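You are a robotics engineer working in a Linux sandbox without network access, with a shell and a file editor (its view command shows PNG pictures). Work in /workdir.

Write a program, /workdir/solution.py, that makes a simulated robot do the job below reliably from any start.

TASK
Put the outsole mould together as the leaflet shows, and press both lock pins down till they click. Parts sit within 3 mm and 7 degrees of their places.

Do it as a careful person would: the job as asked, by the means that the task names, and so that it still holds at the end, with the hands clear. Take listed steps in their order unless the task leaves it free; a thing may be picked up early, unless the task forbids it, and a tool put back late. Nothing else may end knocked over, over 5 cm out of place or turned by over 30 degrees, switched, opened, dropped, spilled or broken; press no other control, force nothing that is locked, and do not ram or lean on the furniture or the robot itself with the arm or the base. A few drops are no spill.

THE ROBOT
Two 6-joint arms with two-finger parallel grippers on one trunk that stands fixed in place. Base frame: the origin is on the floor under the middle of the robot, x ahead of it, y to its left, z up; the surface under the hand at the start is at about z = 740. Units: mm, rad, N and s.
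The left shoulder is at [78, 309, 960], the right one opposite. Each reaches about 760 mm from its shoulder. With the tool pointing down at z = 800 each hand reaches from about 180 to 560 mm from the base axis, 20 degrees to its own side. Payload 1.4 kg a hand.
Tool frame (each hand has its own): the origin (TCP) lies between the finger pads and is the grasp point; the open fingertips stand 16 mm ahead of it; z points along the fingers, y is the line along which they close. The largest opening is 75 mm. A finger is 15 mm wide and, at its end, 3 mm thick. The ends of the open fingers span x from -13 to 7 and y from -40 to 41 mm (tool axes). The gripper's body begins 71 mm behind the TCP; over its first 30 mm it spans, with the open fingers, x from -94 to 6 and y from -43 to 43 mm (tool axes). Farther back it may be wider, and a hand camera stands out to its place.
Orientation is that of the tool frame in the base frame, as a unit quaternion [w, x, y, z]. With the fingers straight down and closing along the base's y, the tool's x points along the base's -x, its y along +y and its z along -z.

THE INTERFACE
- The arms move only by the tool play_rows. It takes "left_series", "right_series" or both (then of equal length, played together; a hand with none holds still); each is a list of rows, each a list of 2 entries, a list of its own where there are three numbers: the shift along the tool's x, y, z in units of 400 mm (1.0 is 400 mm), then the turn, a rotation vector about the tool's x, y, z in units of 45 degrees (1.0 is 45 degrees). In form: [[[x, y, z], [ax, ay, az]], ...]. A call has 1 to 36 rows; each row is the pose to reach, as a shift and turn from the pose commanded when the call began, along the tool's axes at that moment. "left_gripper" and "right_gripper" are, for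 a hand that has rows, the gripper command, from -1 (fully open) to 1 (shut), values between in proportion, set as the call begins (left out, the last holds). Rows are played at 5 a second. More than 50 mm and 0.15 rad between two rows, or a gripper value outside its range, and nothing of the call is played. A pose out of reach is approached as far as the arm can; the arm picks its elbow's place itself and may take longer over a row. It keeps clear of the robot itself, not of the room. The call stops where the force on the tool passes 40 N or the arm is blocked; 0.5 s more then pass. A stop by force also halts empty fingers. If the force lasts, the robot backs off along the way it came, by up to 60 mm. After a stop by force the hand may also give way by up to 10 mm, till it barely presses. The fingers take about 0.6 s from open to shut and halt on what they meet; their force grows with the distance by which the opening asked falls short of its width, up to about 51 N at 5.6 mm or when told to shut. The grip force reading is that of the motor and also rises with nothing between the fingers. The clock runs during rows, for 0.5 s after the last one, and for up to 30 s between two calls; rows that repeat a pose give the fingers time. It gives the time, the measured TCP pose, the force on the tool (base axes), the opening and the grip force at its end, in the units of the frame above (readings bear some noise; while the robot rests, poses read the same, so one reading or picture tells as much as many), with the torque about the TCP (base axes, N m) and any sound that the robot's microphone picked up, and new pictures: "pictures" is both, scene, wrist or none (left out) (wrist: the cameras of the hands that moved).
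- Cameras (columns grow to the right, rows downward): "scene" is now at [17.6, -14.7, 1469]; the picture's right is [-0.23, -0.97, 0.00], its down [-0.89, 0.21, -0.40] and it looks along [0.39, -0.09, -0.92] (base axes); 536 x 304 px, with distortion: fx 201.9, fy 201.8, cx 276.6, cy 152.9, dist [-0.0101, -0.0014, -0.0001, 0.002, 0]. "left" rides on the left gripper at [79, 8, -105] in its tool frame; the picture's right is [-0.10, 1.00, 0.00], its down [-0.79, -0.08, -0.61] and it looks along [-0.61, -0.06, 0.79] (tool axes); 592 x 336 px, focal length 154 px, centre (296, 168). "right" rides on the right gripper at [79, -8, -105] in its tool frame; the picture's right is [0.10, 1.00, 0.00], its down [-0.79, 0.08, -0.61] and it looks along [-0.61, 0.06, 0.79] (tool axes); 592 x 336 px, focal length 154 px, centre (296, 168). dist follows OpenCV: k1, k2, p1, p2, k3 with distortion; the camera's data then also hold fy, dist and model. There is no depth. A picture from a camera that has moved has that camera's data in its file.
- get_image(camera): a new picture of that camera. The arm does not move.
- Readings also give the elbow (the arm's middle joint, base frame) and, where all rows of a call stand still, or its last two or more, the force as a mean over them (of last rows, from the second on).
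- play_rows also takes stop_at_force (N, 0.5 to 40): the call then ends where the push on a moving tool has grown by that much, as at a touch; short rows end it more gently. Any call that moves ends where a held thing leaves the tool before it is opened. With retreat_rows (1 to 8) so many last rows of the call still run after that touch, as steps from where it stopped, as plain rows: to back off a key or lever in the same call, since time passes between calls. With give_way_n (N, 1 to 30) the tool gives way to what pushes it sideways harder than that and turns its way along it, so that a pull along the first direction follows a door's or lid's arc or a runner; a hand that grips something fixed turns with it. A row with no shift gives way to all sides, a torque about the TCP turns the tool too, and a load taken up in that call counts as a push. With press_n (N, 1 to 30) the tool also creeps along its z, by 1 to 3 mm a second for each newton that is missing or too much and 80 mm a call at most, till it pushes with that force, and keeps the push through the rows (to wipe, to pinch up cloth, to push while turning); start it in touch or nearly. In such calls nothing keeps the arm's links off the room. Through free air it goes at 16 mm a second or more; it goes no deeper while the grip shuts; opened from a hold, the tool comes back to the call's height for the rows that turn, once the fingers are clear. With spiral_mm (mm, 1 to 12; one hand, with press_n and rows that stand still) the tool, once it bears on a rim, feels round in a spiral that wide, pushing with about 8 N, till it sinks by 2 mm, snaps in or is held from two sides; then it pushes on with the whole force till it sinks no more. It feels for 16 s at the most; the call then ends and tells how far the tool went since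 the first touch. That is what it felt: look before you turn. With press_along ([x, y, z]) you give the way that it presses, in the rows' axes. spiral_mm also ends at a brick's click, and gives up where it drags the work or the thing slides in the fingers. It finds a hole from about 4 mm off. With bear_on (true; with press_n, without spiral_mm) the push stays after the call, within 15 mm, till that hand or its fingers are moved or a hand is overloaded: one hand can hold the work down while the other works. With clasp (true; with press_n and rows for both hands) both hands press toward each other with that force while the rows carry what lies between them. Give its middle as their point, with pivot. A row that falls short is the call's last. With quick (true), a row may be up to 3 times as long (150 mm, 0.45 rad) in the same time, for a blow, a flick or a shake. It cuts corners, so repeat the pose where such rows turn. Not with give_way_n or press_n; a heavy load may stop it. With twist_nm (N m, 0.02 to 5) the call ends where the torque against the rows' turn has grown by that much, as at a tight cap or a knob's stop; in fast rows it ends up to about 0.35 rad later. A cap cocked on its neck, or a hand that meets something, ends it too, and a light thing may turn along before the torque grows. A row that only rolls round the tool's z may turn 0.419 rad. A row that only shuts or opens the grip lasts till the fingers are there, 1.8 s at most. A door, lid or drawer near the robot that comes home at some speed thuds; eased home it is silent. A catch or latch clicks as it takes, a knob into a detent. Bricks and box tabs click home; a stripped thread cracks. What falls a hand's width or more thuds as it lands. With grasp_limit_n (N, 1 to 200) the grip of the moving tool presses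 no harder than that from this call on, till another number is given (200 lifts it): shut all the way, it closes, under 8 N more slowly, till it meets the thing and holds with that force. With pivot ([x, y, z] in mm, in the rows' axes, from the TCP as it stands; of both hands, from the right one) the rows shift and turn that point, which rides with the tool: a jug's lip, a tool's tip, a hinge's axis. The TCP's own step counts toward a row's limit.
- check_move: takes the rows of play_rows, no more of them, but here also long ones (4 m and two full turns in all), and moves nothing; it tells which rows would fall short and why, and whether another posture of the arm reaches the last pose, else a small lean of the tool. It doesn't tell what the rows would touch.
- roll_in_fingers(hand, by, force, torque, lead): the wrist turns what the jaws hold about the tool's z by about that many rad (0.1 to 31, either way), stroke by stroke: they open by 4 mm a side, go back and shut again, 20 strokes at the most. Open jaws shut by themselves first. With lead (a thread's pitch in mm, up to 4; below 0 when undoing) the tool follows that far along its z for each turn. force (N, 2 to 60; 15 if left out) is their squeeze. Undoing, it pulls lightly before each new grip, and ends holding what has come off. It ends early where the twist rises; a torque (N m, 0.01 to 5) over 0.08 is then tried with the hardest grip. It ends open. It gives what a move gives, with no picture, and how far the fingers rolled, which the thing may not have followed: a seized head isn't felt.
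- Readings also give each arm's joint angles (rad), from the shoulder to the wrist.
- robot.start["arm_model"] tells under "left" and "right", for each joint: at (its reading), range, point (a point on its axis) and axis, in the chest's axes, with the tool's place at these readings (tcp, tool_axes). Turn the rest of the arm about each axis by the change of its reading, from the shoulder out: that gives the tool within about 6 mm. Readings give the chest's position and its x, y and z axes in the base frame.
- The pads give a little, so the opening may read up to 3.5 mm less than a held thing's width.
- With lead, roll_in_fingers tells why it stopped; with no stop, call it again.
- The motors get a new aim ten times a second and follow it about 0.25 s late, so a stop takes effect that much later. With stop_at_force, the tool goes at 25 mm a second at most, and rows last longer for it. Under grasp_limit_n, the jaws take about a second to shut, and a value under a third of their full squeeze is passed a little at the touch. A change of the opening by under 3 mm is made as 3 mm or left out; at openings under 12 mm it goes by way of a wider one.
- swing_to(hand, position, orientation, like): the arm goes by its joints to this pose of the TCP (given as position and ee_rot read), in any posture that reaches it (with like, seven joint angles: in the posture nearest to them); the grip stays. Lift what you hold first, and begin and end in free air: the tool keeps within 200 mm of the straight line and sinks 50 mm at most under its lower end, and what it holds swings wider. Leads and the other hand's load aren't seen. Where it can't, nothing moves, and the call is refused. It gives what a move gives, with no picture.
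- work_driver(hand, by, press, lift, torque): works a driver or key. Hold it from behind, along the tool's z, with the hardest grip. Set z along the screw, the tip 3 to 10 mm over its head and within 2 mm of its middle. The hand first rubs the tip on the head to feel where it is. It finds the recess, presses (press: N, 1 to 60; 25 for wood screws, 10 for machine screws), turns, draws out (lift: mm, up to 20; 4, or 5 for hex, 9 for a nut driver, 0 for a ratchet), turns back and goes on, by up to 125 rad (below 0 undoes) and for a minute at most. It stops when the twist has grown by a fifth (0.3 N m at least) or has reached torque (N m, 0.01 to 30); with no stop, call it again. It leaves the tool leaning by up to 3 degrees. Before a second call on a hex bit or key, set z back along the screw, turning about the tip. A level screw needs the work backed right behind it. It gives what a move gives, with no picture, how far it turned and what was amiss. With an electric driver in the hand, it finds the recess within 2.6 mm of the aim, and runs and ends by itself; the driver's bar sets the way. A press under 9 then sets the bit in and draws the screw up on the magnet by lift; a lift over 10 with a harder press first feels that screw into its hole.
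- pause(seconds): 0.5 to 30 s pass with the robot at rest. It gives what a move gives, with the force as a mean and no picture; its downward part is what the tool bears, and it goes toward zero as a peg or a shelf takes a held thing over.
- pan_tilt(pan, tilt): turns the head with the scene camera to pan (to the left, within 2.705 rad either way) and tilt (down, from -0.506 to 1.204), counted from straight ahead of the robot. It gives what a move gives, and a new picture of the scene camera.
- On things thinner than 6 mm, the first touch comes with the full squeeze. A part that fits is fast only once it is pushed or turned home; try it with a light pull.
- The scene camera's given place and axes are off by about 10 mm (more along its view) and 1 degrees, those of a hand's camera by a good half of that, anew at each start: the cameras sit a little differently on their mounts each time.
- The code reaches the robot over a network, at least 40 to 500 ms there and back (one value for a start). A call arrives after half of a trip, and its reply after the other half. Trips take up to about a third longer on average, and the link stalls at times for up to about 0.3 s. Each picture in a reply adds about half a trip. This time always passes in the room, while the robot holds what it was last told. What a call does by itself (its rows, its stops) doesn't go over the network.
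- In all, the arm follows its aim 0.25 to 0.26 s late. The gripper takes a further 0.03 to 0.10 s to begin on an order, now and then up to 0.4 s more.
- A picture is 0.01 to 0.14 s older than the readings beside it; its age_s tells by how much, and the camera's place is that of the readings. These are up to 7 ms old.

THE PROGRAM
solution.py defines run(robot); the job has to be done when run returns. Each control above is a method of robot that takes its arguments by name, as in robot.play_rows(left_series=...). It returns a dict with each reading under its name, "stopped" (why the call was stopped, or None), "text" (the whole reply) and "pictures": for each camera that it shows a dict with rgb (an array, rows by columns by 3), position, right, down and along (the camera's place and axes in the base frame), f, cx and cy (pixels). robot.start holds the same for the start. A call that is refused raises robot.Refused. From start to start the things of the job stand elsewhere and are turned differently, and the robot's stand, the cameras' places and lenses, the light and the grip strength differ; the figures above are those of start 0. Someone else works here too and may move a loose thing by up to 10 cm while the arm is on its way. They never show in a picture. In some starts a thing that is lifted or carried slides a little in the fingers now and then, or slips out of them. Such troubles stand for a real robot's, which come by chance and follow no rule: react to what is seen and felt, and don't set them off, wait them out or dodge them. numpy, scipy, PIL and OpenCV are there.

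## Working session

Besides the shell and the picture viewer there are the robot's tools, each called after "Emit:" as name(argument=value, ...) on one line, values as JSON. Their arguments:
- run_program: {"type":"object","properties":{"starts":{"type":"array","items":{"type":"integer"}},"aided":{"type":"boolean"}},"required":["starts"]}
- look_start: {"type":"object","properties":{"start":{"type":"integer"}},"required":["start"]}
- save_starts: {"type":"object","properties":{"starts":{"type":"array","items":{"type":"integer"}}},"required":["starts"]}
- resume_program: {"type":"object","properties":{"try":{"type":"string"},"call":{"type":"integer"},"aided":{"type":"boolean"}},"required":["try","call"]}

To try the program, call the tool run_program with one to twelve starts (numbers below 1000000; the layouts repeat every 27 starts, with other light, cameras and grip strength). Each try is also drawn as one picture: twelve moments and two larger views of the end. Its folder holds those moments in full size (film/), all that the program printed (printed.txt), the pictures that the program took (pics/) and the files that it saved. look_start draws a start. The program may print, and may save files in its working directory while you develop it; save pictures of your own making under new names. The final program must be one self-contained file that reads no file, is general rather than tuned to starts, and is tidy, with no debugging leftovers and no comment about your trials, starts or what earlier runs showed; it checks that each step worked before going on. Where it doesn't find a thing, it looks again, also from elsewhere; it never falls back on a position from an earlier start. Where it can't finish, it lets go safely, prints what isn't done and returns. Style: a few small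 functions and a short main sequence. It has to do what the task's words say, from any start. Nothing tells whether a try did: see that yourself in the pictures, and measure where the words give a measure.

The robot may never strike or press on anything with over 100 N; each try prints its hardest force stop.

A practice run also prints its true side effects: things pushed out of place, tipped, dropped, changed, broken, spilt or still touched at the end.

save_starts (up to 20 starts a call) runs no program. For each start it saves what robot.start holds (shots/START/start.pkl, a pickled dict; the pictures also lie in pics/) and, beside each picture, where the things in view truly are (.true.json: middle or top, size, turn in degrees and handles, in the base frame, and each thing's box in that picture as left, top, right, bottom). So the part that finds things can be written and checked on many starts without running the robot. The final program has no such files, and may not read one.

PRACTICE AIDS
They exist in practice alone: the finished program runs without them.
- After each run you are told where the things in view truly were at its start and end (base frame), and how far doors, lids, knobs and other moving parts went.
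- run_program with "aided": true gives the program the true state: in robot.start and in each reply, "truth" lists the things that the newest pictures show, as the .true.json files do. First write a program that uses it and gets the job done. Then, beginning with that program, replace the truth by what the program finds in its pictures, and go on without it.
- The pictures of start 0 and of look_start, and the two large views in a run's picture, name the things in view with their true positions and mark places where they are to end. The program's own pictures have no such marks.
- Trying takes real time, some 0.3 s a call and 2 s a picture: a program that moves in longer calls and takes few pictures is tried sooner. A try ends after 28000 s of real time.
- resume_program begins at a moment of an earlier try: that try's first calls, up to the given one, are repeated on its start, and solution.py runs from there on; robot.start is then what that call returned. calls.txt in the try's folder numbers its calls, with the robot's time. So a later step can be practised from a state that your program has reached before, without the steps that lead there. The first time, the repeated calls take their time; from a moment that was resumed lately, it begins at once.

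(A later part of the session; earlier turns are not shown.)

```bash
cd /workdir && cat src/20_shapes.py; cat dev/hook.py; cat dev/x2.py; cat lg.sh mk.sh res.py
```

```text
# ---------------------------------------------------------------- shapes

def circle(radius, x=0.0, y=0.0):
    angles = np.linspace(0, 2 * math.pi, int(12 + 1.5 * radius), endpoint=False)
    radius /= math.cos(angles[1] / 2)
    return np.c_[x + radius * np.cos(angles), y + radius * np.sin(angles)]


def rectangle(length, width, x=0.0, y=0.0):
    return np.array([[-1, -1], [1, -1], [1, 1], [-1, 1]]) * (length / 2, width / 2) + (x, y)


def subdivided(outline, step):
    ends = np.roll(outline, -1, 0)
    return np.vstack([np.linspace(a, b, int(norm(b - a) / step) + 1, endpoint=False)
                      for a, b in zip(outline, ends)])


class Prism:
    """An upright slab: a counter-clockwise outline with holes, between two heights.

    tone names its colour, and shows tells whether its whole silhouette or only its top stands out.
    """

    def __init__(self, outline, bottom, top, tone, holes=(), shows='silhouette'):
        self.outline = subdivided(outline, 5)
        self.holes = [subdivided(hole[::-1], 5) for hole in holes]
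        self.bottom, self.top, self.tone, self.shows = bottom, top, tone, shows
        self.corner = outline.min(0) - 4
        solid = np.zeros(np.ceil((outline.max(0) + 4 - self.corner) * 4).astype(int)[::-1], np.uint8)
        loops = [np.round((loop - self.corner) * 64).astype(np.int32) for loop in [outline, *holes]]
        cv2.fillPoly(solid, loops, 1, shift=4)
        self.volume = solid.sum() / 16 * (top - bottom)
        self.field = (cv2.distanceTransform(1 - solid, cv2.DIST_L2, 5)
                      - cv2.distanceTransform(solid, cv2.DIST_L2, 5)) / 4

    def distance(self, points):
        """How far the points lie outside the slab; below zero inside it."""
        cells = (points[..., :2] - self.corner) * 4
        inside = np.clip(cells, 0, np.array(self.field.shape[::-1]) - 1)
        column, row = np.moveaxis(np.round(inside).astype(int), -1, 0)
        beside = self.field[row, column] + norm(cells - inside, axis=-1) / 4
        over = np.maximum(points[..., 2] - self.top, self.bottom - points[..., 2])
        return np.where(np.minimum(beside, over) > 0, np.hypot(beside, over), np.maximum(beside, over))

    def hides(self, points, eye):
        """Which of the points this slab hides from the eye."""
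        rays = eye - points
        low = np.r_[self.outline.min(0), self.bottom]
        high = np.r_[self.outline.max(0), self.top]
        crossings = (np.array([low, high])[:, None] - points) / np.where(np.abs(rays) < 1e-6, 1e-6, rays)
        enter, leave = np.maximum(crossings.min(0).max(1), 0), np.minimum(crossings.max(0).min(1), 1)
        hidden = enter < leave
        steps = np.linspace(enter[hidden], leave[hidden], 14)[1:-1, :, None]
        hidden[hidden] = (self.distance(points[hidden] + steps * rays[hidden]) < -0.7).any(0)
        return hidden

    def edges(self, eye):
        """Points on the edges that the eye may see, with each edge's direction and outer side."""
        found = []
        for loop in [self.outline] + self.holes * int(eye[2] > self.top):
            ends = np.roll(loop, -1, 0)
            middles, along = (loop + ends) / 2, np.c_[unit(ends - loop), np.zeros(len(loop))]
            outward = np.cross(along, UP)
            facing = ((eye[:2] - middles) * outward[:, :2]).sum(1) > 0
            top = np.hstack([middles, np.full((len(loop), 1), self.top), along, outward])
            if loop is not self.outline:
                found.append(np.c_[top, np.ones(len(top))])
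                continue
            if self.shows == 'top':
                rim = top[np.full(len(top), eye[2] > self.top)]
            else:
                top[:, 8] = 1
                bottom = np.hstack([middles, np.full((len(loop), 1), self.bottom), along, outward - UP])
                corners = np.flatnonzero(facing != np.roll(facing, 1))
                sides = [[*loop[k], z, *UP, *(outward[k] + outward[k - 1])] for k in corners
                         for z in np.arange(self.bottom + 1.5, self.top - 1, 3)]
                rim = np.vstack([top[facing != (eye[2] > self.top)], bottom[facing != (eye[2] < self.bottom)],
                                 np.reshape(sides, (-1, 9))])
            found.append(np.c_[rim, np.zeros(len(rim))])
        return np.vstack(found)


def corner_points(prisms):
    return np.vstack([np.c_[prism.outline, np.full(len(prism.outline), z)]
                      for prism in prisms for z in (prism.bottom, prism.top)])


SOLE = np.array([
    (-75.8, 0), (-74.5, -7.5), (-70, -14.7), (-61.7, -20), (-50, -22.2), (-35, -21.8), (-20, -21.2),
    (-5, -22.3), (10, -25.8), (25, -29.7), (38, -30.8), (50, -30), (60, -27), (70, -19), (74.7, -10.8),
    (75.8, -3.3), (74.7, 4), (70, 13), (60, 22), (50, 27), (40, 29.5), (30, 30.3), (18.3, 29.7),
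    (5, 27.3), (-10, 24.3), (-25, 23), (-35, 22.4), (-45, 22.6), (-55, 21.8), (-63.3, 18.8), (-70, 14.2),
    (-74.2, 7.5)])


def sole(grown):
    """The pocket's outline, grown by a margin."""
    loop = np.vstack([SOLE, SOLE[0]])
    lengths = np.r_[0, np.cumsum(norm(np.diff(loop, axis=0), axis=1))]
    curve = CubicSpline(lengths, loop, bc_type='periodic')
    steps = np.linspace(0, lengths[-1], 110, endpoint=False)
    return curve(steps) + grown * unit(curve(steps, 1))[:, ::-1] * (1, -1)


def cut(outline, start, end):
    """The part of an outline between two values of x."""
    for limit, side in ((start, 1), (end, -1)):
        kept = []
        for a, b in zip(outline, np.roll(outline, -1, 0)):
            if side * (a[0] - limit) >= 0:
                kept.append(a)
            if (a[0] - limit) * (b[0] - limit) < 0:
                kept.append(a + (b - a) * (limit - a[0]) / (b[0] - a[0]))
        outline = np.array(kept)
    return outline


def eared_sole():
    """The outline of frame and lid: the sole with an ear for the pins at each end."""
    rim, ear = sole(7.4), 12.6
    angles = np.linspace(-90, 90, 11) * DEG
    tip = np.c_[120 + ear * np.cos(angles), ear * np.sin(angles)]
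    near = cut(rim[:, ::-1], -99, -ear)[:, ::-1]
    far = cut(rim[:, ::-1], ear, 99)[:, ::-1]
    near, far = np.roll(near, -near[:, 0].argmin(), 0), np.roll(far, -far[:, 0].argmax(), 0)
    return np.vstack([near, tip, far, -tip])


BASE_TOP, POCKET_FLOOR, LID_TOP, RACK_TOP = 28, 23, 58, 34
GUIDE_X, LOCK_X, STAMP_X, BUSH_X, VENT_X = 94.8, 119.9, -10.8, -36.5, (-66.8, 58)
PLATE_X = {'heel': (-75, -30.2), 'arch': (-29.3, 7.3), 'ball': (8.2, 41.6), 'toe': (42.5, 75)}
RACK_SEATS = {'vent': (-129, -95), 'bush': (-55,), 'guide pin': (79, 119)}


def plate(name, holes=()):
    outline = cut(sole(-0.9), *PLATE_X[name])
    return Prism(outline - (np.mean(PLATE_X[name]), 0), 0, 14, 'green', holes)


PIN_HOLES = [circle(radius, side * x) for radius, x in ((5, GUIDE_X), (4, LOCK_X)) for side in (-1, 1)]
LID_HOLES = [circle(5.3, BUSH_X)] + [circle(3.6, x) for x in VENT_X]
SHAPES = {
    'base': [Prism(rectangle(300, 120), POCKET_FLOOR, BASE_TOP, 'pale', PIN_HOLES + [sole(0)], 'top'),
             Prism(rectangle(300, 120), 0, POCKET_FLOOR, None, PIN_HOLES + [circle(6.3, STAMP_X)])],
    'stamp': [Prism(circle(5.6), 0, 21, 'yellow')],
    'heel': [plate('heel'), Prism(circle(2.4), 16, 24, None), Prism(circle(5), 14, 16, None)],
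    'arch': [plate('arch', [circle(6.8)])],
    'ball': [plate('ball')],
    'toe': [plate('toe')],
    'filler': [Prism(circle(12), 0, 10, 'brown', [circle(3.2)])],
    'frame': [Prism(eared_sole(), 0, 22, 'pale', PIN_HOLES + [sole(0)], 'top')],
    'lid': [Prism(eared_sole(), 0, 8, 'pale', PIN_HOLES + LID_HOLES, 'top'),
            Prism(rectangle(36, 12.5, 4.2), 8, 30, 'dark')],
    'rack': [Prism(rectangle(300, 36), 0, RACK_TOP, 'brown', [circle(4, -9), circle(4, 37)])],
    'leaflet foot': [Prism(rectangle(425, 16, y=8), 0, 0.1, 'paper', shows='top')],
    'leaflet': [Prism(rectangle(430, 290, y=145), -150, 0, None)],
    'robot': [Prism(rectangle(40, 1100, x=148), 0, 1000, None)],
    'next workplace': [Prism(rectangle(200, 600), 0, 45, None)],
    'guide pin': [Prism(circle(4.9), 0, 55, 'steel')],
    'vent': [Prism(circle(6.5), 7, 19.5, 'copper'), Prism(circle(3.1), 0, 7, None)],
    'bush': [Prism(circle(12), 7, 25.5, 'yellow'), Prism(circle(4.8), 0, 7, None)],
    'lock pin': [Prism(circle(10), 45, 60, 'red'), Prism(circle(3.4), 2, 45, 'steel')],
}
SHAPES['stocked rack'] = SHAPES['rack'] + [Prism(circle(12, *RACK_SEATS['bush']), RACK_TOP, RACK_TOP + 18.5, 'yellow')]
ROUND = ('stamp', 'filler', 'guide pin', 'vent', 'bush', 'lock pin')


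def rests(name):
    """The ways in which a part may lie on the table, with its most telling prism over the origin."""
    prisms = SHAPES[name]
    radius = prisms[0].outline[0, 0]
    lying = pose((-(prisms[0].bottom + prisms[0].top) / 2, 0, radius), rot_y(90 * DEG))
    return [pose()] * (name not in ('lock pin',)) + [lying] * (name in ROUND and name != 'filler')


# ======== development harness
import builtins, pickle, sys, time, traceback
np.set_printoptions(precision=2, suppress=True, linewidth=200)
_out = open('out.txt', 'w')
LOG = []
import re
def dbg(*a): builtins.print(f'[{len(LOG)}]', re.sub(r'(?<=[\[ ]) +','',' '.join(map(str,a))), file=_out, flush=True)
KEYS=set()
class Tap:
    def __init__(s, robot): s._r = robot; s.start = robot.start; s.Refused = robot.Refused; s.last = robot.start
    def __getattr__(s, name):
        f = getattr(s._r, name)
        def call(**kw):
            try: o = f(**kw)
            except s.Refused as e:
                LOG.append((name, kw, {'refused': str(e)})); dbg('REFUSED', name, e); raise
            LOG.append((name, kw, o)); s.last = o
            if o.get('stopped'): dbg('STOPPED', o['stopped'][:150])
            for line in o['text'].split('\n'):
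                if name!='check_move' and re.search('heard|reach',line): dbg('SOUND',line[:150])
            return o
        return call
NAMES={'heel tread plate':'heel','arch tread plate':'arch','ball tread plate':'ball','toe tread plate':'toe','size stamp':'stamp','heel filler':'filler','mould frame':'frame','mould lid':'lid','guide pin':'guide pin','air vent':'vent','pouring bush':'bush','lock pin':'lock pin'}
TAP=[]
def all_truth():
    for o in [TAP[0].start]+[l[2] for l in LOG]:
        t=o.get('truth') or []
        yield from (t['things'] if isinstance(t,dict) else t)
BASE=[]
def base_centre():
    if BASE: return BASE[0]
    for t in all_truth():
        if t['name']=='pouring bush': return np.array([t['centre'][0]+104,t['centre'][1]-324.7,740])
def truth_of(thing):
    B=base_centre(); m=moved(thing.where(),thing.middle)
    if B is None: return ''
    t=TAP[0].last.get('truth') or []
    c=[(rot_z(90*DEG)@(t['centre']-B),t) for t in (t['things'] if isinstance(t,dict) else t) if NAMES.get(t['name'])==thing.name]
    if not c: return ''
    p,t=min(c,key=lambda x:norm(x[0]-m)); return f"true err {np.round(m-p,1)} yaw {t['yaw']+90:.0f} tilt {t['tilt']}"
def show(thing):
    w=thing.where(); return f"{thing.name} {np.round(w[:3,3],1)} yaw {heading(w)/DEG:.1f} up {np.round(w[:2,2]/DEG,1)} {truth_of(thing)}"
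def drawview(world,view,things,scale=2,gain=1.2):
    im=cv2.resize(np.clip(view.rgb[...,::-1]*gain,0,255).astype(np.uint8),None,fx=scale,fy=scale,interpolation=cv2.INTER_CUBIC)
    for t in things:
        rows,tones=world.visible_edges(view,t) if t.prisms[0].tone else ([],0)
        if t.name=='leaflet':
            for x,y in view.pixels(moved(t.pose,t.corners[len(t.corners)//2:])): cv2.circle(im,(int(x*scale),int(y*scale)),1,(255,0,0),-1)
        if not len(rows): continue
        px=view.pixels(rows[:,0]); r,n,o,c,s=world.measure(view,t,world.covariance,0)
        for (x,y),oo,cc in zip(px,o,c):
            cv2.circle(im,(int(((x+.5)*scale-.5)*16),int(((y+.5)*scale-.5)*16)),12,(0,255,0) if cc>.3 and abs(oo)<1 else (0,0,255),-1,cv2.LINE_AA,4)
    return im
def wrap(cls,name):
    def deco(f):
        old=getattr(cls,name); setattr(cls,name,lambda s,*a,**k:f(old,s,*a,**k))
    return deco
@wrap(Cell,'look')
def _(old,s,arm,*a,**k):
    E={k:x.copy() for k,x in arm.errors.items()}; v=old(s,arm,*a,**k); E,arm.errors=arm.errors,E; T=arm.tool(); arm.errors=E; e=twist_between(T,arm.tool())
    dbg('look',arm.name[0],np.round(arm.tool()[:3,3]),'inn',np.round(e[:3],1),' '.join(f'{t.name[:3]}{g*100:.0f}' for t,g in v.shares.items() if g>=0),f'q3 {arm.angles[2]:.1f} |',rel(arm) if arm.load else '')
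    cv2.imwrite(f'o{len(LOG):04d}.jpg',drawview(s,v,s.things)); return v
@wrap(Cell,'recognise')
def _(old,s,view,names,spot,radius,*x):
    o2=s.observe; R=[]
    def obs(v,th,*a,**k): g=o2(v,th,*a,**k); R.append(f'{th[0].name}@{heading(th[0].pose)/DEG:.0f}:{g[0][0]:.2f}'); return g
    s.observe=obs
    try: n,w=old(s,view,names,spot,radius,*x)
    finally: del s.observe
    dbg('  recognise',np.round(spot),' '.join(sorted(R,key=lambda r:-float(r.split(':')[1]))[:3]),'->',n and show(Thing(n,w))); return n,w
SNAP={}
@wrap(Cell,'picture')
def _(old,s,arm):
    v=old(s,arm)
    SNAP[len(LOG)]=dict(arm=arm.name,cov=np.float32(s.covariance),things=[(t.name,t.pose.copy(),t.holder and t.holder.name) for t in s.things],
        arms={a.name:dict(errors={k:e.copy() for k,e in a.errors.items()},angles=a.angles,direction=a.direction,width=a.width,table_hue=a.table_hue,table_light=getattr(a,'table_light',None)) for a in s.arms})
    return v
_init=Trouble.__init__
def _tinit(s,*a): _init(s,*a); dbg('TROUBLE',*a)
Trouble.__init__=_tinit
def rel(arm):
    t=arm.load
    return f"{t.name} {np.round(t.where()[:3,3],1)} up {np.round(t.where()[:2,2]/DEG,1)} yaw {heading(t.where())/DEG:.1f} {truth_of(t).split(' yaw')[0][5:]}" if t else f"T {np.round(arm.tool()[:3,3],1)}"
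WATCH=[]
def watch():
    t=TAP[0].last.get('truth') or []
    return ' '.join(f"{x['name'].split()[-1]}{np.int32(x['centre'])}t{x['tilt']}" for x in (t['things'] if isinstance(t,dict) else t) if NAMES.get(x['name']) in WATCH and x['centre'][2]>770 and norm(x['centre'][:2]-base_centre()[:2])<130)
def force(arm): return np.round(rot_z(90*DEG)@TAP[0].last[arm.name+'_wrist_force'],1)
@wrap(Arm,'glide')
def _(old,s,tool,*a,**k):
    r=old(s,tool,*a,**k); e=twist_between(tool,s.tool()); dbg('  glide err',np.round(e[:3],1),np.round(e[3:]/DEG,1),'F',force(s),rel(s)); return r
@wrap(Arm,'grip')
def _(old,s,w,**k):
    T=s.tool(); r=old(s,w,**k); dbg('  grip',round(w,1),'moved',np.round(s.tool()[:3,3]-T[:3,3],1),'w',s.width,rel(s),'leads',np.int32(s.leads.ravel()*1000)); return r
CHUNK=[0]
@wrap(Arm,'urge')
def _(old,s,steps,*a,**k):
    if CHUNK[0]:
        def play(aims,**kk):
            del s.play
            for i in range(0,len(aims),CHUNK[0]):
                r=s.play(aims[i:i+CHUNK[0]],**kk); dbg('     .',i+CHUNK[0],'F',force(s),rel(s))
            return r
        s.play=play
    r=old(s,steps,*a,**k); e=twist_between(steps[-1][0],s.tool()); dbg('  urge  lag',np.round(e[:3],1),np.round(e[3:]/DEG,1),'F',force(s),rel(s),watch()); return r
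KIN=[]
@wrap(Arm,'read')
def _(old,s,r):
    old(s,r); KIN.append((len(LOG),s.name,getattr(s,'aim',s.angles).copy(),s.angles.copy(),np.r_[r[s.name+'_wrist_force'],r[s.name+'_torque']],r.get(s.name+'_mean force'),r['t']))
def pitch_of(T): return round(math.atan2(-T[2,0],-T[2,2])/DEG)
def desc(h): return '-' if not h else f'{h.arm.name[0]} c{h.cost:.1f} w{h.width:.0f} p{pitch_of(h.start@h.grip)}/{pitch_of(h.goal@h.grip)} y{heading(-h.start@h.grip)/DEG:.0f}/{heading(-h.goal@h.grip)/DEG:.0f}'
def state(s):
    return dict(cov=s.covariance.copy(),things=[(t.name,t.pose.copy(),t.holder and t.holder.name) for t in s.things],arm=s.arm.name,missing=list(s.missing),fallen=set(s.fallen),base=base_centre(),
      locked=[SEATS.index(k) for k in s.locked],fitted=[(SEATS.index(k),s.things.index(t)) for k,t in s.fitted.items()],
      arms={a.name:{k:v for k,v in pickle.loads(pickle.dumps({k:v for k,v in a.__dict__.items() if k not in('robot','load')})).items()} for a in s.arms})
def restore(robot,S):
    c=Fitter(robot); A={a.name:a for a in c.arms}
    for t in list(c.things): c.remove(t)
    for name,where,h in S['things']:
        t=c.add(name,where.copy(),np.zeros(6)); t.holder=A.get(h)
        if h: A[h].load=t
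    c.locked={SEATS[i] for i in S.get('locked',())}
    c.base=c.things[0]; c.covariance=S['cov']; c.arm=A[S['arm']]; c.missing=S['missing']; c.fallen=S.get('fallen',set()); BASE.extend([S['base']] if S.get('base') is not None else []); c.fitted={SEATS[i]:c.things[j] for i,j in S['fitted']}
    for h,d in S['arms'].items(): A[h].__dict__.update(d)
    if not c.named('robot'): c.add('robot',c.arms[0].root()@inverse(c.arms[0].shoulder),np.zeros(6))
    return c
CHECK={}
@wrap(Fitter,'fit')
def _(old,s,seat):
    CHECK[SEATS.index(seat)]=(len(LOG),state(s)); dbg('=====',SEATS.index(seat),seat.name,'t',TAP[0].last['t']); old(s,seat); dbg('===== done',show(s.fitted[seat]))
@wrap(Fitter,'plan')
def _(old,s,thing,seat):
    t0=time.time(); h=old(s,thing,seat); dbg('== plan',show(thing),'|',desc(h),f'o{h.opening:.0f} tilt{(h.start@h.grip)[2,1]:.2f}','->',h.seat and h.seat.name,np.round(h.goal[:3,3]),f'{time.time()-t0:.1f}s'); return h
@wrap(Fitter,'feel_in')
def _(old,s,arm,seat,goal,way,lean,aside):
    dbg('== feel',seat.name,np.round(way[:2],1),round(lean/DEG),aside,'goal',np.round(goal[:3,3],1)); old(s,arm,seat,goal,way,lean,aside)
@wrap(Fitter,'sink')
def _(old,s,*a):
    r=old(s,*a); dbg('== sunk',r,np.round(a[0].load.where()[:3,3]-a[2][:3,3],1),truth_of(a[0].load)); return r
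@wrap(Fitter,'check_load')
def _(old,s,arm):
    p=arm.load.pose.copy(); old(s,arm); e=twist_between(p,arm.load.pose)
    if norm(e[:3])>1.5 or norm(e[3:])>2*DEG: dbg('== slid',np.round(e[:3],1),np.round(e[3:]/DEG,1),rel(arm))
@wrap(Fitter,'recover')
def _(old,s):
    dbg('== recover',s.arm.width); old(s)
@wrap(Fitter,'press')
def _(old,s,pin):
    CHECK['press',len(s.locked)]=(len(LOG),state(s)); dbg('== press',show(pin)); r=old(s,pin); dbg('== pressed',r,show(pin)); return r
@wrap(Fitter,'is_seated')
def _(old,s,thing,seat):
    r=old(s,thing,seat); dbg('== seated',r,show(thing)); return r
real_run=run
@wrap(Fitter,'catch')
def _(old,s,arm,goal):
    W=WATCH[:]; WATCH[:]=['vent','guide pin','lock pin']; dbg('== catch'); old(s,arm,goal); dbg('== caught',rel(arm),watch()); WATCH[:]=W
@wrap(Arm,'creep')
def _(old,s,tool,point,tol):
    n=len(LOG); old(s,tool,point,tol); dbg('  creep',len(LOG)-n,np.round(moved(s.tool(),point)-moved(tool,point),1),force(s),watch())
@wrap(Fitter,'mend')
def _(old,s):
    CHECK['mend',len(s.locked)]=(len(LOG),state(s)); dbg('===== mend'); old(s)
def run(robot):
    tap = Tap(robot)
    TAP.append(tap)
    try: main(tap)
    except Exception:
        dbg(traceback.format_exc()[-700:]); builtins.print(traceback.format_exc()[-150:])
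    finally: pickle.dump((dict(robot.start), LOG), open('log.pkl', 'wb')); pickle.dump(SNAP,open('snap.pkl','wb')); pickle.dump(KIN,open('kin.pkl','wb')); pickle.dump(CHECK,open('check.pkl','wb'))
def pin_trials(c,seat,n):
    while True:
        thing=c.locate(seat); hold=c.plan(thing,seat); end=hold.seat; arm=hold.arm; c.pick(thing,hold)
        if end: break
        c.put_down(arm,hold.goal); c.release(arm)
    for k in range(n):
        c.insert(arm,seat,hold.goal)
        if k<n-1:
            T=arm.tool(); arm.urge([(raised(T,10),8*UP,8)]); arm.settle_aim(); arm.glide(raised(T,45),5); dbg('== out',rel(arm))
    c.release(arm); c.is_seated(thing,seat); c.fitted[seat]=thing
#!/bin/bash
# lg.sh run from to [pattern to drop]
awk -v a=$2 -v b=$3 -F'[][]' '$2>=a && $2<=b' /workdir/runs/$1/out.txt | grep -vE "${4:-glide err}" | sed -E 's/ leads \[.*//; s/ (lid|rac|fra|ven|bus|gui|loc)[0-9]+\b/&/g' | cut -c1-${W:-190}
#!/bin/bash
cd /workdir; cat src/*.py dev/hook.py "$@" > solution.py; python3 -m py_compile solution.py
# res.py run key [seats expr] : builds solution.py that resumes at a check point
import pickle,sys,base64,zlib,os,numpy as np
run,key=sys.argv[1],eval(sys.argv[2]); n,S=pickle.load(open(f'/workdir/runs/{run}/check.pkl','rb'))[key]
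if S.get('base') is None:
    st,L=pickle.load(open(f'/workdir/runs/{run}/log.pkl','rb'))
    for o in [st]+[l[2] for l in L]:
        t=o.get('truth') or []
        b=[x for x in (t['things'] if isinstance(t,dict) else t) if x['name']=='pouring bush']
        if b: S['base']=np.array([b[0]['centre'][0]+104,b[0]['centre'][1]-324.7,740]); break
body=sys.argv[3] if len(sys.argv)>3 else '[c.fit(s) for s in SEATS if s not in c.fitted]; c.park(c.arm)'
open('/workdir/dev/res.py','w').write(f"import base64,zlib\ndef main(robot):\n    c=restore(robot,pickle.loads(zlib.decompress(base64.b64decode({base64.b64encode(zlib.compress(pickle.dumps(S)))!r}))))\n    {body}\n")
os.system('/workdir/mk.sh '+os.environ.get('X','')+' dev/res.py'); L=range(int(open(f'/workdir/runs/{run}/out.txt').read().split('\n[')[-1].split(']')[0])) if not os.path.exists(f'/workdir/runs/{run}/log.pkl') else pickle.load(open(f'/workdir/runs/{run}/log.pkl','rb'))[1]
print('resume',run,'at call',len(open(f'/workdir/runs/{run}/calls.txt').readlines())-len(L)+n)
```

```bash
cd /workdir && ls runs | tail -15; grep -n "==" runs/041_start2/out.txt | cut -c1-200 | head -60
```

```text
028_start1
029_start1
030_start1
031_start2
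031_start5
032_start2
033_start2
034_start2
035_start2
036_start2
037_start2
038_start2
039_start2
040_start2
041_start2
4:[2] == plan lock pin [-186. 26. 10.1] yaw 32.2 up [28.6 49.6] true err [-0.8 -0.2 0. ] yaw 148 tilt 90 | l c14.6 w7 p10/10 y60/90 o19 tilt-0.00 -> None [-210. -218. 10.] 4.0s
23:[25] == plan lock pin [-113.7 -247.9 10.1] yaw -41.2 up [-40.3 40.7] true err [0.2 -2.8 0. ] yaw 226 tilt 90 | l c10.8 w20 p-35/55 y135/44 o32 tilt-0.00 -> lock pin [119. -1. 34.] 0.3s
34:[36] == feel lock pin [0.7 0.7] 4 0 goal [118.8 -1. 33.8]
48:[52] == sunk True [-2.3 -1.6 11.2] true err [-0.1 -0.4 -1.9] yaw 213 tilt 1
49:[52] == catch
58:[69] == caught lock pin [118.5 -0.6 34.4] up [-0. -0.6] yaw 44.6 err [0.2 0.1 -0.6] vent[496 53 800]t0 pin[496 16 780]t2 pin[496 -8 806]t3
61:[72] == out lock pin [120.6 0.6 81.2] up [-0.6 -0.9] yaw 44.7 err [1. 1.1 -0.8]
62:[72] == feel lock pin [0.7 0.7] 4 0 goal [118.9 -0.9 33.8]
75:[86] == sunk True [0.8 0.4 10.9] true err [1.6 1. -1.3] yaw 213 tilt 1
76:[86] == catch
85:[103] == caught lock pin [120.2 2.3 34.5] up [-0.1 -0.6] yaw 44.8 err [0.9 2. -1.5] vent[496 52 800]t0 pin[497 16 780]t0 pin[497 -9 807]t1
88:[106] == out lock pin [122.6 3.3 81.7] up [-0.6 -0.9] yaw 44.5 err [2. 2.8 -0.3]
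89:[106] == feel lock pin [0.7 0.7] 4 0 goal [118.9 -0.9 33.8]
103:[121] == sunk False [-8.6 3.1 21.9] true err [-0.6 -0.1 -1.3] yaw 214 tilt 4
105:[122] == feel lock pin [-0.7 -0.7] 4 0 goal [118.9 -0.8 33.8]
119:[137] == sunk True [1.7 1.2 6.8] true err [1.5 1.2 -1.4] yaw 213 tilt 3
120:[137] == catch
129:[151] == caught lock pin [120.6 1.7 33.3] up [0.1 -0.5] yaw 44.8 err [1.4 1.5 -0.7] vent[509 62 805]t90 pin[497 16 780]t0 pin[497 -9 805]t1
132:[154] == out lock pin [121.2 -0.1 77.2] up [0. -0.2] yaw 44.6 err [2.9 2.8 1.2]
133:[154] == feel lock pin [0.7 0.7] 4 0 goal [118.9 -0.8 33.9]
145:[167] == sunk True [0.7 -0.1 15.2] true err [0.3 0.8 -0.9] yaw 214 tilt 4
146:[167] == catch
155:[185] == caught lock pin [121.1 2.5 32.8] up [-0. -0.8] yaw 44.8 err [-0.2 1. -1.2] vent[508 62 805]t90 pin[497 16 780]t0 pin[498 -11 805]t4
160:[191] == seated False lock pin [121.5 1.9 35.2] yaw 45.5 up [-1. -0.3] true err [1.6 1.8 1.2] yaw 214 tilt 0
165:[198] == plan lock pin [-211.9 -217.5 10.1] yaw -102.6 up [0.9 57.3] true err [-1.7 -1.5 0. ] yaw 181 tilt 90 | l c7.7 w20 p-35/56 y89/75 o32 tilt0.00 -> lock pin [-121. -0. 34.] 0.1s
176:[209] == feel lock pin [0.3 1. ] 4 0 goal [-120.8 -0.3 34.3]
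188:[223] == sunk False [-3.8 4.8 22.1] true err [-0.7 3. -0.6] yaw 244 tilt 12
190:[224] == feel lock pin [-0.3 -1. ] 4 0 goal [-120.8 -0.3 34.3]
200:[235] == sunk False [0.4 2.4 20.9] true err [-0.4 5.7 -0.8] yaw 243 tilt 18
202:[236] == feel lock pin [0.3 1. ] 4 1.5 goal [-120.8 -0.3 34.3]
215:[250] == sunk False [-3.1 -24.9 -4.8] true err [-0.7 5.4 -0.6] yaw 242 tilt 23
217:[251] == feel lock pin [-0.3 -1. ] 4 -1.5 goal [-120.7 -0.3 34.3]
233:[268] == sunk False [-7.2 -29.7 -8.2] true err [0.4 5.2 -0.1] yaw 242 tilt 24
235:[269] == feel lock pin [0.3 1. ] 4 -1.5 goal [-120.7 -0.3 34.3]
247:[283] == sunk False [-1.7 -26. -4. ] true err [-0.4 5.2 0.2] yaw 242 tilt 23
249:[284] == feel lock pin [-0.3 -1. ] 4 1.5 goal [-120.7 -0.3 34.3]
261:[297] == sunk False [-6.2 -24.1 -7.9] true err [0.5 8.1 -0.7] yaw 242 tilt 29
```

```bash
cd /workdir && cat src/30_vision.py src/40_filter.py
```

```text
# ---------------------------------------------------------------- pictures

FINGER_RIDGE = np.array([(6.9, 3.05, 14), (7, 7.4, -11), (7.3, 23.7, -50)])
FINGER_BACK = np.array([(-12.8, 0.92, 13), (-42.6, 0.92, -34)])
FINGER_END = np.array([(6.9, 0.9, 16.1), (6.9, 1.8, 16.1)])
GREYS = ('pale', 'paper', 'steel')


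def finger_points(points, width, side):
    return (np.asarray(points, float) + (0, width / 2, 0)) * (1, side, 1)


def ramp(values, low, high):
    return np.clip((values - low) / (high - low), 0, 1).astype(np.float32)


def sampled(image, pixels):
    pixels = np.float32(pixels)
    return cv2.remap(image, pixels[..., 0], pixels[..., 1], cv2.INTER_CUBIC, borderMode=cv2.BORDER_REPLICATE)


def hidden(points, eye, things):
    """Which of the points one of the things hides from the eye."""
    covered, rays = np.zeros(len(points), bool), unit(points - eye)
    for thing in things:
        back = inverse(thing.where())
        near = norm(np.cross(rays, moved(thing.where(), thing.middle) - eye), axis=1) < norm(thing.extent)
        for prism in thing.prisms if near.any() else ():
            covered[near] |= prism.hides(moved(back, points[near]), moved(back, eye))
    return covered


class View:
    """A picture from a hand's camera, with its colours judged against the table's."""

    def __init__(self, arm, picture):
        self.arm, self.focal = arm, picture['f']
        self.centre = np.array([picture['cx'], picture['cy']]) - 0.5
        self.rgb = cv2.GaussianBlur(np.float32(picture['rgb']), (0, 0), 0.6)
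        self.size = np.array(self.rgb.shape[1::-1])
        self.place()
        logs = np.log(self.rgb + 6)
        colour = np.dstack([logs[..., 0] - logs[..., 1], logs[..., 1] - logs[..., 2], logs[..., 1]])
        warm, yellow, light = np.moveaxis(colour - self.table_colour(colour), -1, 0)
        lit = ramp(light, -2.0, -1.4)
        self.tones = {
            'green': ramp(-warm, 0.15, 0.45),
            'pale': ramp(-yellow - warm, 0.08, 0.25) * ramp(warm, -0.4, -0.25) * lit,
            'paper': ramp(-yellow - warm, 0.04, 0.12) * ramp(light, -0.5, -0.25),
            'steel': ramp(-yellow - warm, 0, 0.2) * ramp(warm, -0.4, -0.25),
            'yellow': ramp(yellow, 0.15, 0.5) * ramp(yellow - warm, 0, 0.25),
            'brown': ramp(warm + yellow, 0.08, 0.24) * ramp(warm, 0.03, 0.1) * ramp(yellow - warm, -0.6, -0.3) * lit,
            'copper': ramp(warm, 0.25, 0.45),
            'red': ramp(warm - yellow, 0.4, 0.9),
            'dark': 1 - ramp(light, -1.3, -0.6)}

    def place(self):
        """Takes over the filter's present idea of the camera's pose."""
        self.tool, self.mount = self.arm.tool(), self.arm.mount()
        self.camera = self.tool @ self.mount
        mask = np.zeros(self.size[::-1], np.uint8)
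        corners = [self.pixels(moved(self.tool, finger_points(
            [*FINGER_END, *FINGER_RIDGE, (9, 24, -72), (-55, 0, -56), *FINGER_BACK[::-1]], self.arm.width, side)))
            for side in (-1, 1)]
        body = self.pixels(moved(self.tool, [(7, -52, -56), (7, 52, -56), (25, 62, -95), (25, -62, -95)]))
        for polygon in corners + [body]:
            cv2.fillPoly(mask, [np.int32(np.round(polygon))], 1)
        self.open = cv2.dilate(mask, np.ones((5, 5), np.uint8)) == 0

    def table_colour(self, colour):
        """The commonest colour where the table should be; its hue is kept from picture to picture."""
        rows, columns = np.mgrid[4:self.size[1]:6, 4:self.size[0]:6]
        spots = self.on_level(np.dstack([columns, rows]), 0)
        seen = colour[rows, columns][self.open[rows, columns] & (np.abs(spots[..., 0] + 80) < 450)
                                     & (np.abs(spots[..., 1] + 40) < 190)]
        hue = self.arm.table_hue
        if hue is None:
            hue = np.median(seen[seen[:, 2] > np.percentile(seen[:, 2], 40), :2], 0)
        alike = seen[norm(seen[:, :2] - hue, axis=1) < 0.08]
        if len(alike) > 150:
            self.arm.table_hue = np.median(alike[:, :2], 0)
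            self.arm.table_light = np.percentile(alike[:, 2], 65)
        return np.float32([*self.arm.table_hue, self.arm.table_light])

    def pixels(self, points):
        local = moved(inverse(self.camera), points)
        return local[..., :2] / np.maximum(local[..., 2:], 1) * self.focal + self.centre

    def on_level(self, pixels, height):
        """Where the rays through the pixels meet the level plane at this height."""
        rays = np.concatenate([(pixels - self.centre) / self.focal, np.ones_like(pixels[..., :1])], -1)
        rays = rays @ self.camera[:3, :3].T
        return self.camera[:3, 3] + rays * (height - self.camera[2, 3]) / np.minimum(rays[..., 2:], -0.01)

    def inside(self, pixels):
        return ((pixels > 3) & (pixels < self.size - 4)).all(-1)

    def shows(self, points):
        """Which points lie in the picture and are not behind the gripper."""
        pixels = self.pixels(points)
        shown = self.inside(pixels)
        shown[shown] = self.open[tuple(np.int32(np.round(pixels[shown])).T[::-1])]
        return shown

    def edge_offsets(self, pixels, normals, tone, spread):
        """How far along each normal the likeliest edge lies, and how clear it is (0 to 1).

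        tone is the colour expected on the inner side, or None for an edge of any colours.
        """
        reach = min(2.5 * spread.max() + 1, 16)
        steps = np.arange(-reach - 2, reach + 2.01, 0.5)
        lines = pixels[:, None] + normals[:, None] * steps[:, None]
        colours = sampled(self.rgb, lines)
        rise = norm(colours[:, 2:] - colours[:, :-2], axis=2)
        level = (norm(colours[:, :-6], axis=2) + norm(colours[:, 6:], axis=2)) / 2 + 30
        before, here, after = rise[:, 1:-3], rise[:, 2:-2], rise[:, 3:-1]
        clear = ramp(here / level, 0.02, 0.16 if tone in ('', 'pale', 'paper', 'dark') else 0.07) * (here >= before) * (here > after)
        if tone not in ('', 'steel'):
            tones = sampled(self.tones[tone], lines)
            clear = clear * ramp(tones[:, :-6] - tones[:, 6:], -0.05 if tone in GREYS else 0.05, 0.3)
        steps = steps[3:-3]
        best = (clear * np.sqrt(here) * np.exp(-0.5 * (steps / spread[:, None]) ** 2)).argmax(1)
        before, here, after, clear = (a[np.arange(len(best)), best] for a in (before, here, after, clear))
        fine = 0.25 * (before - after) / np.minimum(before - 2 * here + after, -1e-6)
        return steps[best] + np.clip(fine, -0.5, 0.5), clear * (np.abs(steps[best]) < 2.5 * spread + 1)

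    def plan_view(self, tone, middle, radius, height, step, known):
        """A tone on a level square seen from above: 1 where it is, -1 where not, 0 where unseen or known."""
        marks = 2 * self.tones[tone] - 1
        for thing in known:
            corners = moved(thing.where(), thing.corners)
            corners = corners[moved(inverse(self.camera), corners)[:, 2] > 15]
            if len(corners) and (tone in GREYS or thing.prisms[0].tone not in GREYS):
                hull = cv2.convexHull(np.int32(np.round(self.pixels(corners))))
                cv2.fillPoly(marks, [hull], 0)
                cv2.polylines(marks, [hull], True, 0, 4)
        offsets = np.arange(-round(radius / step), round(radius / step) + 1) * step
        points = np.stack(np.broadcast_arrays(middle[0] + offsets, middle[1] + offsets[:, None], height), -1)
        plan = sampled(marks, self.pixels(points)) * self.shows(points)
        if radius < 150:
            plan[plan < 0] *= ~hidden(points[plan < 0], self.camera[:3, 3], known)
        return plan

    def shadow(self, points, height):
        """Where the points appear in a plan view at this height."""
        eye = self.camera[:3, 3]
        return (eye + (points - eye) * (height - eye[2]) / np.minimum(points[:, 2:] - eye[2], -5))[:, :2]

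    def stencil(self, prism, where, spot, radius, step):
        """Weights that add up to 1 over a plan view about the spot in which just this prism stands out."""
        side = 2 * round(radius / step) + 1
        mask = np.zeros((side, side), np.uint8)

        def cells(loop, z):
            flat = self.shadow(moved(where, np.c_[loop, np.full(len(loop), z)]), spot[2])
            return np.int32(np.round(((flat - spot[:2]) / step + side // 2) * 16))

        loops = [cells(prism.outline, prism.top)]
        if prism.shows == 'silhouette':
            loops = [cv2.convexHull(np.vstack(loops + [cells(prism.outline, prism.bottom)]))]
        elif prism.bottom == 0:
            loops += [cells(hole, prism.top) for hole in prism.holes]
        cv2.fillPoly(mask, loops, 1, shift=4)
        brush = cv2.getStructuringElement(cv2.MORPH_ELLIPSE, (7, 7))
        outer, inner = cv2.dilate(mask, brush) - mask, mask - cv2.erode(mask, brush, iterations=2)
        return np.float32(inner / max(inner.sum(), 1) - outer / max(outer.sum(), 1)) / 2

    def search(self, name, guess, spot, radius, turns, known=(), more_views=()):
        """The best match for each turn of a guess about a spot, shifted within a radius; best first."""
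        prisms = [prism for prism in SHAPES[name] if prism.tone]
        corners = moved(guess, corner_points(prisms))
        spot = np.array([*spot[:2], moved(guess, UP * prisms[0].top)[2]])
        margin = norm(self.shadow(corners, spot[2]) - spot[:2], axis=1).max() * 1.1 + 12
        step = 2.0 if margin > 120 else 1.0
        margin = round(min(margin, 250) / step) * step
        plans = [np.mean([view.plan_view(prism.tone, spot, radius + margin, spot[2], step, known)
                          for view in (self, *more_views)], 0) for prism in prisms]
        found = []
        for turn in turns:
            where = pose(spot, rot_z(turn)) @ pose(-spot) @ guess
            scores = sum(share * cv2.matchTemplate(plan, self.stencil(prism, where, spot, margin, step), cv2.TM_CCORR)
                         for share, prism, plan in zip((1,) if len(prisms) == 1 else (0.7, 0.3), prisms, plans))
            _, score, _, cell = cv2.minMaxLoc(scores)
            found.append((score, pose([*(np.array(cell) - len(scores) // 2) * step, 0]) @ where))
        return sorted(found, key=lambda match: -match[0])

    def blobs(self, tone, known):
        """Area and middle of the patches of a tone on the table that the known things do not explain."""
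        plan = np.uint8(self.plan_view(tone, (0, 0), 500, 8, 2, known) > 0.1)
        _, _, stats, middles = cv2.connectedComponentsWithStats(plan)
        return [(4 * area, middle) for area, middle in zip(stats[1:, 4], 2 * middles[1:] - 500)
                if area > 10 and abs(middle[1]) < 275]


# ---------------------------------------------------------------- what is where

ARM_ERRORS = {
    'stand': np.array([100, 100, 2.5, 0.4 * DEG, 0.4 * DEG, 1 * DEG]),
    'offset': np.array([1.5, 2, 2, 2.5, 2.5, 2.5]) * DEG,
    'sag': np.array([0, 0.08, 0.15, 0.4, 0.4, 0.4]) * DEG,
    'play': np.array([0.05, 0.03, 0.03, 0.05, 0.05, 0.05]) * DEG,
    'lash': np.array([0, 0, 0, 0.08, 0.08, 0.08]) * DEG,
    'wobble': np.array([0.1, 0.08, 0.08, 0.15, 0.15, 0.15]) * DEG,
    'mount': np.array([6, 6, 8, 0.5 * DEG, 0.5 * DEG, 0.5 * DEG])}
USUAL_ERRORS = {
    'sag': np.array([0, 0.02, 0.04, 0.35, 0.45, 0.3]) * DEG,
    'play': np.array([-0.15, -0.02, 0, -0.03, -0.04, -0.03]) * DEG,
    'lash': np.array([0, 0, 0, 0.09, 0.08, 0.08]) * DEG}
# How far the outline of a thing may be shifted and swollen in one picture (pixels), and its size be off (mm²).
OUTLINE_ERRORS = np.array([0.16, 0.16, 1.4, 70])
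TABLE_HEIGHT = 740
ALUMINIUM = 2.65e-5  # N per mm³


class ArmModel:
    """Where an arm's tool and camera truly are, given its joint readings."""

    def __init__(self, name, reading):
        self.name, self.side = name, 1 if name == 'left' else -1
        self.shoulder = pose((60, 300 * self.side, 960))
        self.stand = pose((0, -520, -TABLE_HEIGHT), rot_z(90 * DEG)) @ self.shoulder
        self.errors = {key: np.zeros(6) + USUAL_ERRORS.get(key, 0) for key in ARM_ERRORS}
        self.table_hue = self.table_light = self.angles = self.load = None
        self.direction, self.travel = np.zeros(6), np.zeros(6)
        self.read(reading)

    def read(self, reading):
        j, mirror = reading[self.name + '_joint angles'], -self.side
        angles = np.array([mirror * j[0], j[1], j[3] - 90 * DEG, j[4], mirror * (90 * DEG - j[5]), mirror * j[6]])
        if self.angles is not None:
            self.direction = np.clip(self.direction + (angles - self.angles) / (0.2 * DEG), -1, 1)
            self.travel += np.abs(angles - self.angles)
        self.angles, self.width = angles, reading[self.name + '_width']

    def causes(self, angles):
        """What each kind of joint error is proportional to."""
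        load = gravity_torques(angles)
        return {'offset': 1, 'sag': load, 'play': self.direction, 'lash': np.tanh(load / 0.08), 'wobble': 1}

    def bias(self, angles):
        return sum(self.errors[key] * cause for key, cause in self.causes(angles).items())

    def root(self):
        return nudged(self.stand, self.errors['stand'])

    def tool(self, angles=None):
        angles = self.angles if angles is None else angles
        return self.root() @ chain(angles + self.bias(angles))[0]

    def mount(self):
        along, right = np.array([-0.609, -0.06 * self.side, 0.791]), np.array([-0.098 * self.side, 0.995, 0])
        axes = Rotation.from_matrix(np.c_[right, np.cross(along, right), along]).as_matrix()
        return nudged(pose((79.3, 7.8 * self.side, -105.4), axes), self.errors['mount'])


class Thing:
    """A part on the table or in the mould; while it is held, its pose is counted from the tool."""

    def __init__(self, name, where):
        self.name, self.prisms, self.pose, self.holder = name, SHAPES[name], where, None
        self.corners = corner_points(self.prisms)
        self.middle = (self.corners.max(0) + self.corners.min(0)) / 2
        self.extent = self.corners.max(0) - self.middle
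        self.weight = ALUMINIUM * sum(prism.volume for prism in self.prisms)

    def where(self):
        return self.holder.tool() @ self.pose if self.holder else self.pose


class World:
    """A Kalman filter over the arms' errors and the things' poses, fed with edges in pictures."""

    def __init__(self, arms):
        self.arms, self.things, self.slots, self.covariance = arms, [], {}, np.zeros((0, 0))
        for arm in arms:
            for key, spread in ARM_ERRORS.items():
                self.doubt((arm, key), spread)
        self.base = self.add('base', pose(), np.zeros(6))

    def doubt(self, key, spread, afresh=False):
        """Adds uncertainty to an entry of the filter, or starts the entry afresh."""
        if key not in self.slots:
            self.slots[key] = slice(len(self.covariance), len(self.covariance) + len(spread))
            self.covariance = np.pad(self.covariance, (0, len(spread)))
        slot = self.slots[key]
        if afresh:
            self.covariance[slot, :] = self.covariance[:, slot] = 0
        self.covariance[slot, slot] += np.diag(np.square(spread)) if np.ndim(spread) == 1 else spread @ spread.T

    def add(self, name, where, spread):
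        self.things.append(Thing(name, where))
        self.doubt(self.things[-1], spread)
        return self.things[-1]

    def remove(self, thing):
        gone = self.slots.pop(thing)
        self.things.remove(thing)
        self.covariance = np.delete(np.delete(self.covariance, gone, 0), gone, 1)
        self.slots = {key: slice(6 * k, 6 * k + 6) for k, key in enumerate(self.slots)}

    def shift(self, change):
        for key, slot in self.slots.items():
            if isinstance(key, Thing):
                key.pose = nudged(key.pose, change[slot]) if change[slot].any() else key.pose
            else:
                key[0].errors[key[1]] += change[slot]

    def age(self, arm):
        """Lets the arm's wobble drift by as much as its joints have moved."""
        kept = np.exp(-0.06 - arm.travel.sum() / 2 - arm.travel / (0.05, 0.4, 0.4, 0.4, 0.2, 0.2))
        slot = self.slots[arm, 'wobble']
        self.covariance[slot, :] *= kept[:, None]
        self.covariance[:, slot] *= kept
        arm.errors['wobble'] *= kept
        self.doubt((arm, 'wobble'), ARM_ERRORS['wobble'] * np.sqrt(1 - kept ** 2))
        arm.travel = np.zeros(6)

    def tool_rates(self, arm):
        """The tool's twist for each entry of the filter."""
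        rates, root = np.zeros((6, len(self.covariance))), arm.root()
        joints = np.kron(np.eye(2), root[:3, :3]) @ jacobian(arm.angles + arm.bias(arm.angles))
        for key, cause in arm.causes(arm.angles).items():
            rates[:, self.slots[arm, key]] = joints * cause
        rates[:, self.slots[arm, 'stand']] = carried_twist(root, arm.tool())
        return rates

    def hand_over(self, thing, arm):
        """Counts a thing's pose from this arm's tool from now on, or from the mould if arm is None."""
        tool, where, slot = (arm or thing.holder).tool(), thing.where(), self.slots[thing]
        rates = carried_twist(tool, where) @ self.tool_rates(arm or thing.holder)
        turn, change = np.kron(np.eye(2), tool[:3, :3]), np.eye(len(self.covariance))
        change[slot] = turn.T @ (change[slot] - rates) if arm else turn @ change[slot] + rates
        self.covariance = change @ self.covariance @ change.T
        (arm or thing.holder).load = thing if arm else None
        thing.holder, thing.pose = arm, inverse(tool) @ where if arm else where

    def visible_edges(self, view, thing):
        """Rows of point, direction and outer side for the thing's edges in view, and their tones.

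        A plate's outline against another plate is left out, and at the pocket's rim its top edge stands in for it.
        """
        where, eye = thing.where(), view.camera[:3, 3]
        rows, tones = [], []
        for prism in thing.prisms:
            if prism.tone:
                edges = prism.edges(moved(inverse(where), eye))
                rows.append(edges[:, :9])
                tones += ['' if hole else prism.tone for hole in edges[:, 9]]
        rows, tones = np.vstack(rows).reshape(-1, 3, 3) @ where[:3, :3].T, np.array(tones, str)
        rows[:, 0] += where[:3, 3]
        seen = np.ones(len(rows), bool)
        if thing.name in PLATE_X:
            sunk = self.base.prisms[0].distance(rows[:, 0]) < 2.5
            rows[sunk, 0] += thing.prisms[0].top * where[:3, 2]
            tones[sunk] = ''
            plates = [other for other in self.things if other is not thing and other.name in PLATE_X]
            seen = sunk | ~hidden(3 * rows[:, 0] - 2 * eye, eye, plates)
        seen &= view.shows(rows[:, 0])
        seen[seen] = ~hidden(rows[seen, 0], eye, self.things)
        return rows[seen], tones[seen]

    @staticmethod
    def finger_edges(view):
        rows = []
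        for side in (-1, 1):
            for line, outward in ((FINGER_RIDGE, (0.3, side, 0.5)), (FINGER_BACK, (-1, -side, 0.5)),
                                  (FINGER_END, (1, 0, 1))):
                line = finger_points(line, view.arm.width, side)
                for a, b in zip(line, line[1:]):
                    count = int(norm(b - a) / 6) + 3
                    rows += [(a + (b - a) * (k + 0.5) / count, unit(b - a), outward) for k in range(count)]
        rows = np.array(rows) @ view.tool[:3, :3].T
        rows[:, 0] += view.tool[:3, 3]
        return rows, np.full(len(rows), 'dark')

    def edge_rates(self, view, thing, rows):
        """Each edge's pixel, and how far it moves for each outline error and each entry of the filter."""
        points, along, outward = rows.transpose(1, 0, 2)
        arm, axes, rays = view.arm, view.camera[:3, :3], points - view.camera[:3, 3]
        planes = np.cross(along, rays)
        planes *= np.sign((planes * outward).sum(1))[:, None] / norm(planes @ axes[:, :2], axis=1)[:, None]
        pixels, normals = view.pixels(points), planes @ axes[:, :2]
        gain = planes * view.focal / (rays @ axes[:, 2:])

        def about(frame, local):
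            rates = np.hstack([gain, np.cross(points - frame[:3, 3], gain)])
            return rates @ np.kron(np.eye(2), view.tool[:3, :3]) if local else rates

        held = thing is None or thing.holder is arm
        rates = np.zeros((len(points), len(self.covariance)))
        if not held:
            rates -= about(view.tool, False) @ self.tool_rates(arm)
        if thing is not None:
            rates[:, self.slots[thing]] += about(thing.where(), held)
        rates[:, self.slots[arm, 'mount']] -= about(view.camera, True)
        farther = (moved(thing.where(), thing.middle) - view.camera[:3, 3]) / thing.extent.max() ** 2 if thing else 0 * UP
        return pixels, np.c_[normals, np.ones(len(points)), gain @ farther], rates

    def measure(self, view, thing, covariance, narrowing):
        """Looks for a thing's edges near their expected places; None stands for the fingers."""
        rows, tones = self.visible_edges(view, thing) if thing else self.finger_edges(view)
        pixels, normals, rates = self.edge_rates(view, thing, rows)
        spread = np.clip(np.sqrt(np.abs((rates @ covariance * rates).sum(1))) * narrowing, 0.9, 6)
        offsets, clear = np.zeros((2, len(rows)))
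        for tone in set(tones):
            k = tones == tone
            offsets[k], clear[k] = view.edge_offsets(pixels[k], normals[k, :2], tone, spread[k])
        return rates, normals, offsets, clear, spread

    def observe(self, view, things, hint=None, least=-1):
        """Fits the things to the picture; gives the share of each one's edges that was found (-1: unseen).

        hint is an entry of the filter and a change to it from which the fit begins. The fit is taken
        back if the share of all edges is under least, and the second result tells whether it was kept.
        """
        prior, total = self.covariance, np.zeros(len(self.covariance))
        if hint:
            total[self.slots[hint[0]]] = hint[1]
            self.shift(total)
            view.place()
        for narrowing in (1.3, 0.7, 0.35, 0.15, 0):
            measured = [self.measure(view, thing, prior, narrowing) for thing in things]
            step = np.zeros(len(prior))
            for round_ in range(3):
                weight, pull = np.zeros_like(prior), np.zeros(len(prior))
                for rates, normals, offsets, clear, spread in measured:
                    misfit = (offsets - rates @ step) / (spread * (1.5, 0.8, 0.6)[round_])
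                    shares = clear / (1 + misfit ** 2) / spread * min(2, 120 / (len(clear) + 1))
                    both = np.c_[rates, normals, offsets]
                    sums = both.T @ (both * shares[:, None])
                    own = slice(len(prior), -1)
                    sums -= sums[:, own] @ np.linalg.solve(sums[own, own] + np.diag(OUTLINE_ERRORS ** -2.0), sums[own])
                    weight += sums[:len(prior), :len(prior)]
                    pull += sums[:len(prior), -1]
                posterior = np.linalg.solve(np.eye(len(prior)) + prior @ weight, prior)
                step = posterior @ (pull + weight @ total) - total
            self.shift(step)
            total += step
            view.place()
        found = [clear * (np.abs(offsets - rates @ step) < 1) for rates, _, offsets, clear, _ in measured]
        kept = sum(map(sum, found)) > least * sum(map(len, found))
        if kept:
            self.covariance = (posterior + posterior.T) / 2
        else:
            self.shift(-total)
            view.place()
        return [edges.mean() if len(edges) > 8 else -1 for edges in found], kept

    def find_fingers(self, view):
        """Learns how the camera sits on its mount from where the fingers stand in the picture."""
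        rows, _ = self.finger_edges(view)
        normals = self.edge_rates(view, None, rows)[1][:, :2]
        shifts = np.mgrid[-18:19:2, -18:19:2, -22:23:2].reshape(3, -1).T
        pixels = view.pixels(rows[:, 0] - (shifts @ view.tool[:3, :3].T)[:, None])
        light = np.log(view.rgb[..., 1] + 10)
        contrast = np.clip(sampled(light, pixels + 2.5 * normals) - sampled(light, pixels - 2.5 * normals), -0.5, 0.5)
        hint = (view.arm, 'mount'), np.r_[shifts[contrast.sum(1).argmax()], 0, 0, 0]
        return self.observe(view, [None], hint)[0][0]

    def find_base(self, view):
        """Ties the arm to the mould by the base in the picture; tells whether it was found."""
        found = view.search('base', pose(), (0, 0), 160, np.arange(-12, 13, 3) * DEG)[0][1]
        root = view.arm.root()
        hint = (view.arm, 'stand'), twist_between(root, inverse(found) @ root)
        return self.observe(view, [self.base], hint, least=0.55)[0][0] >= 0.55
```

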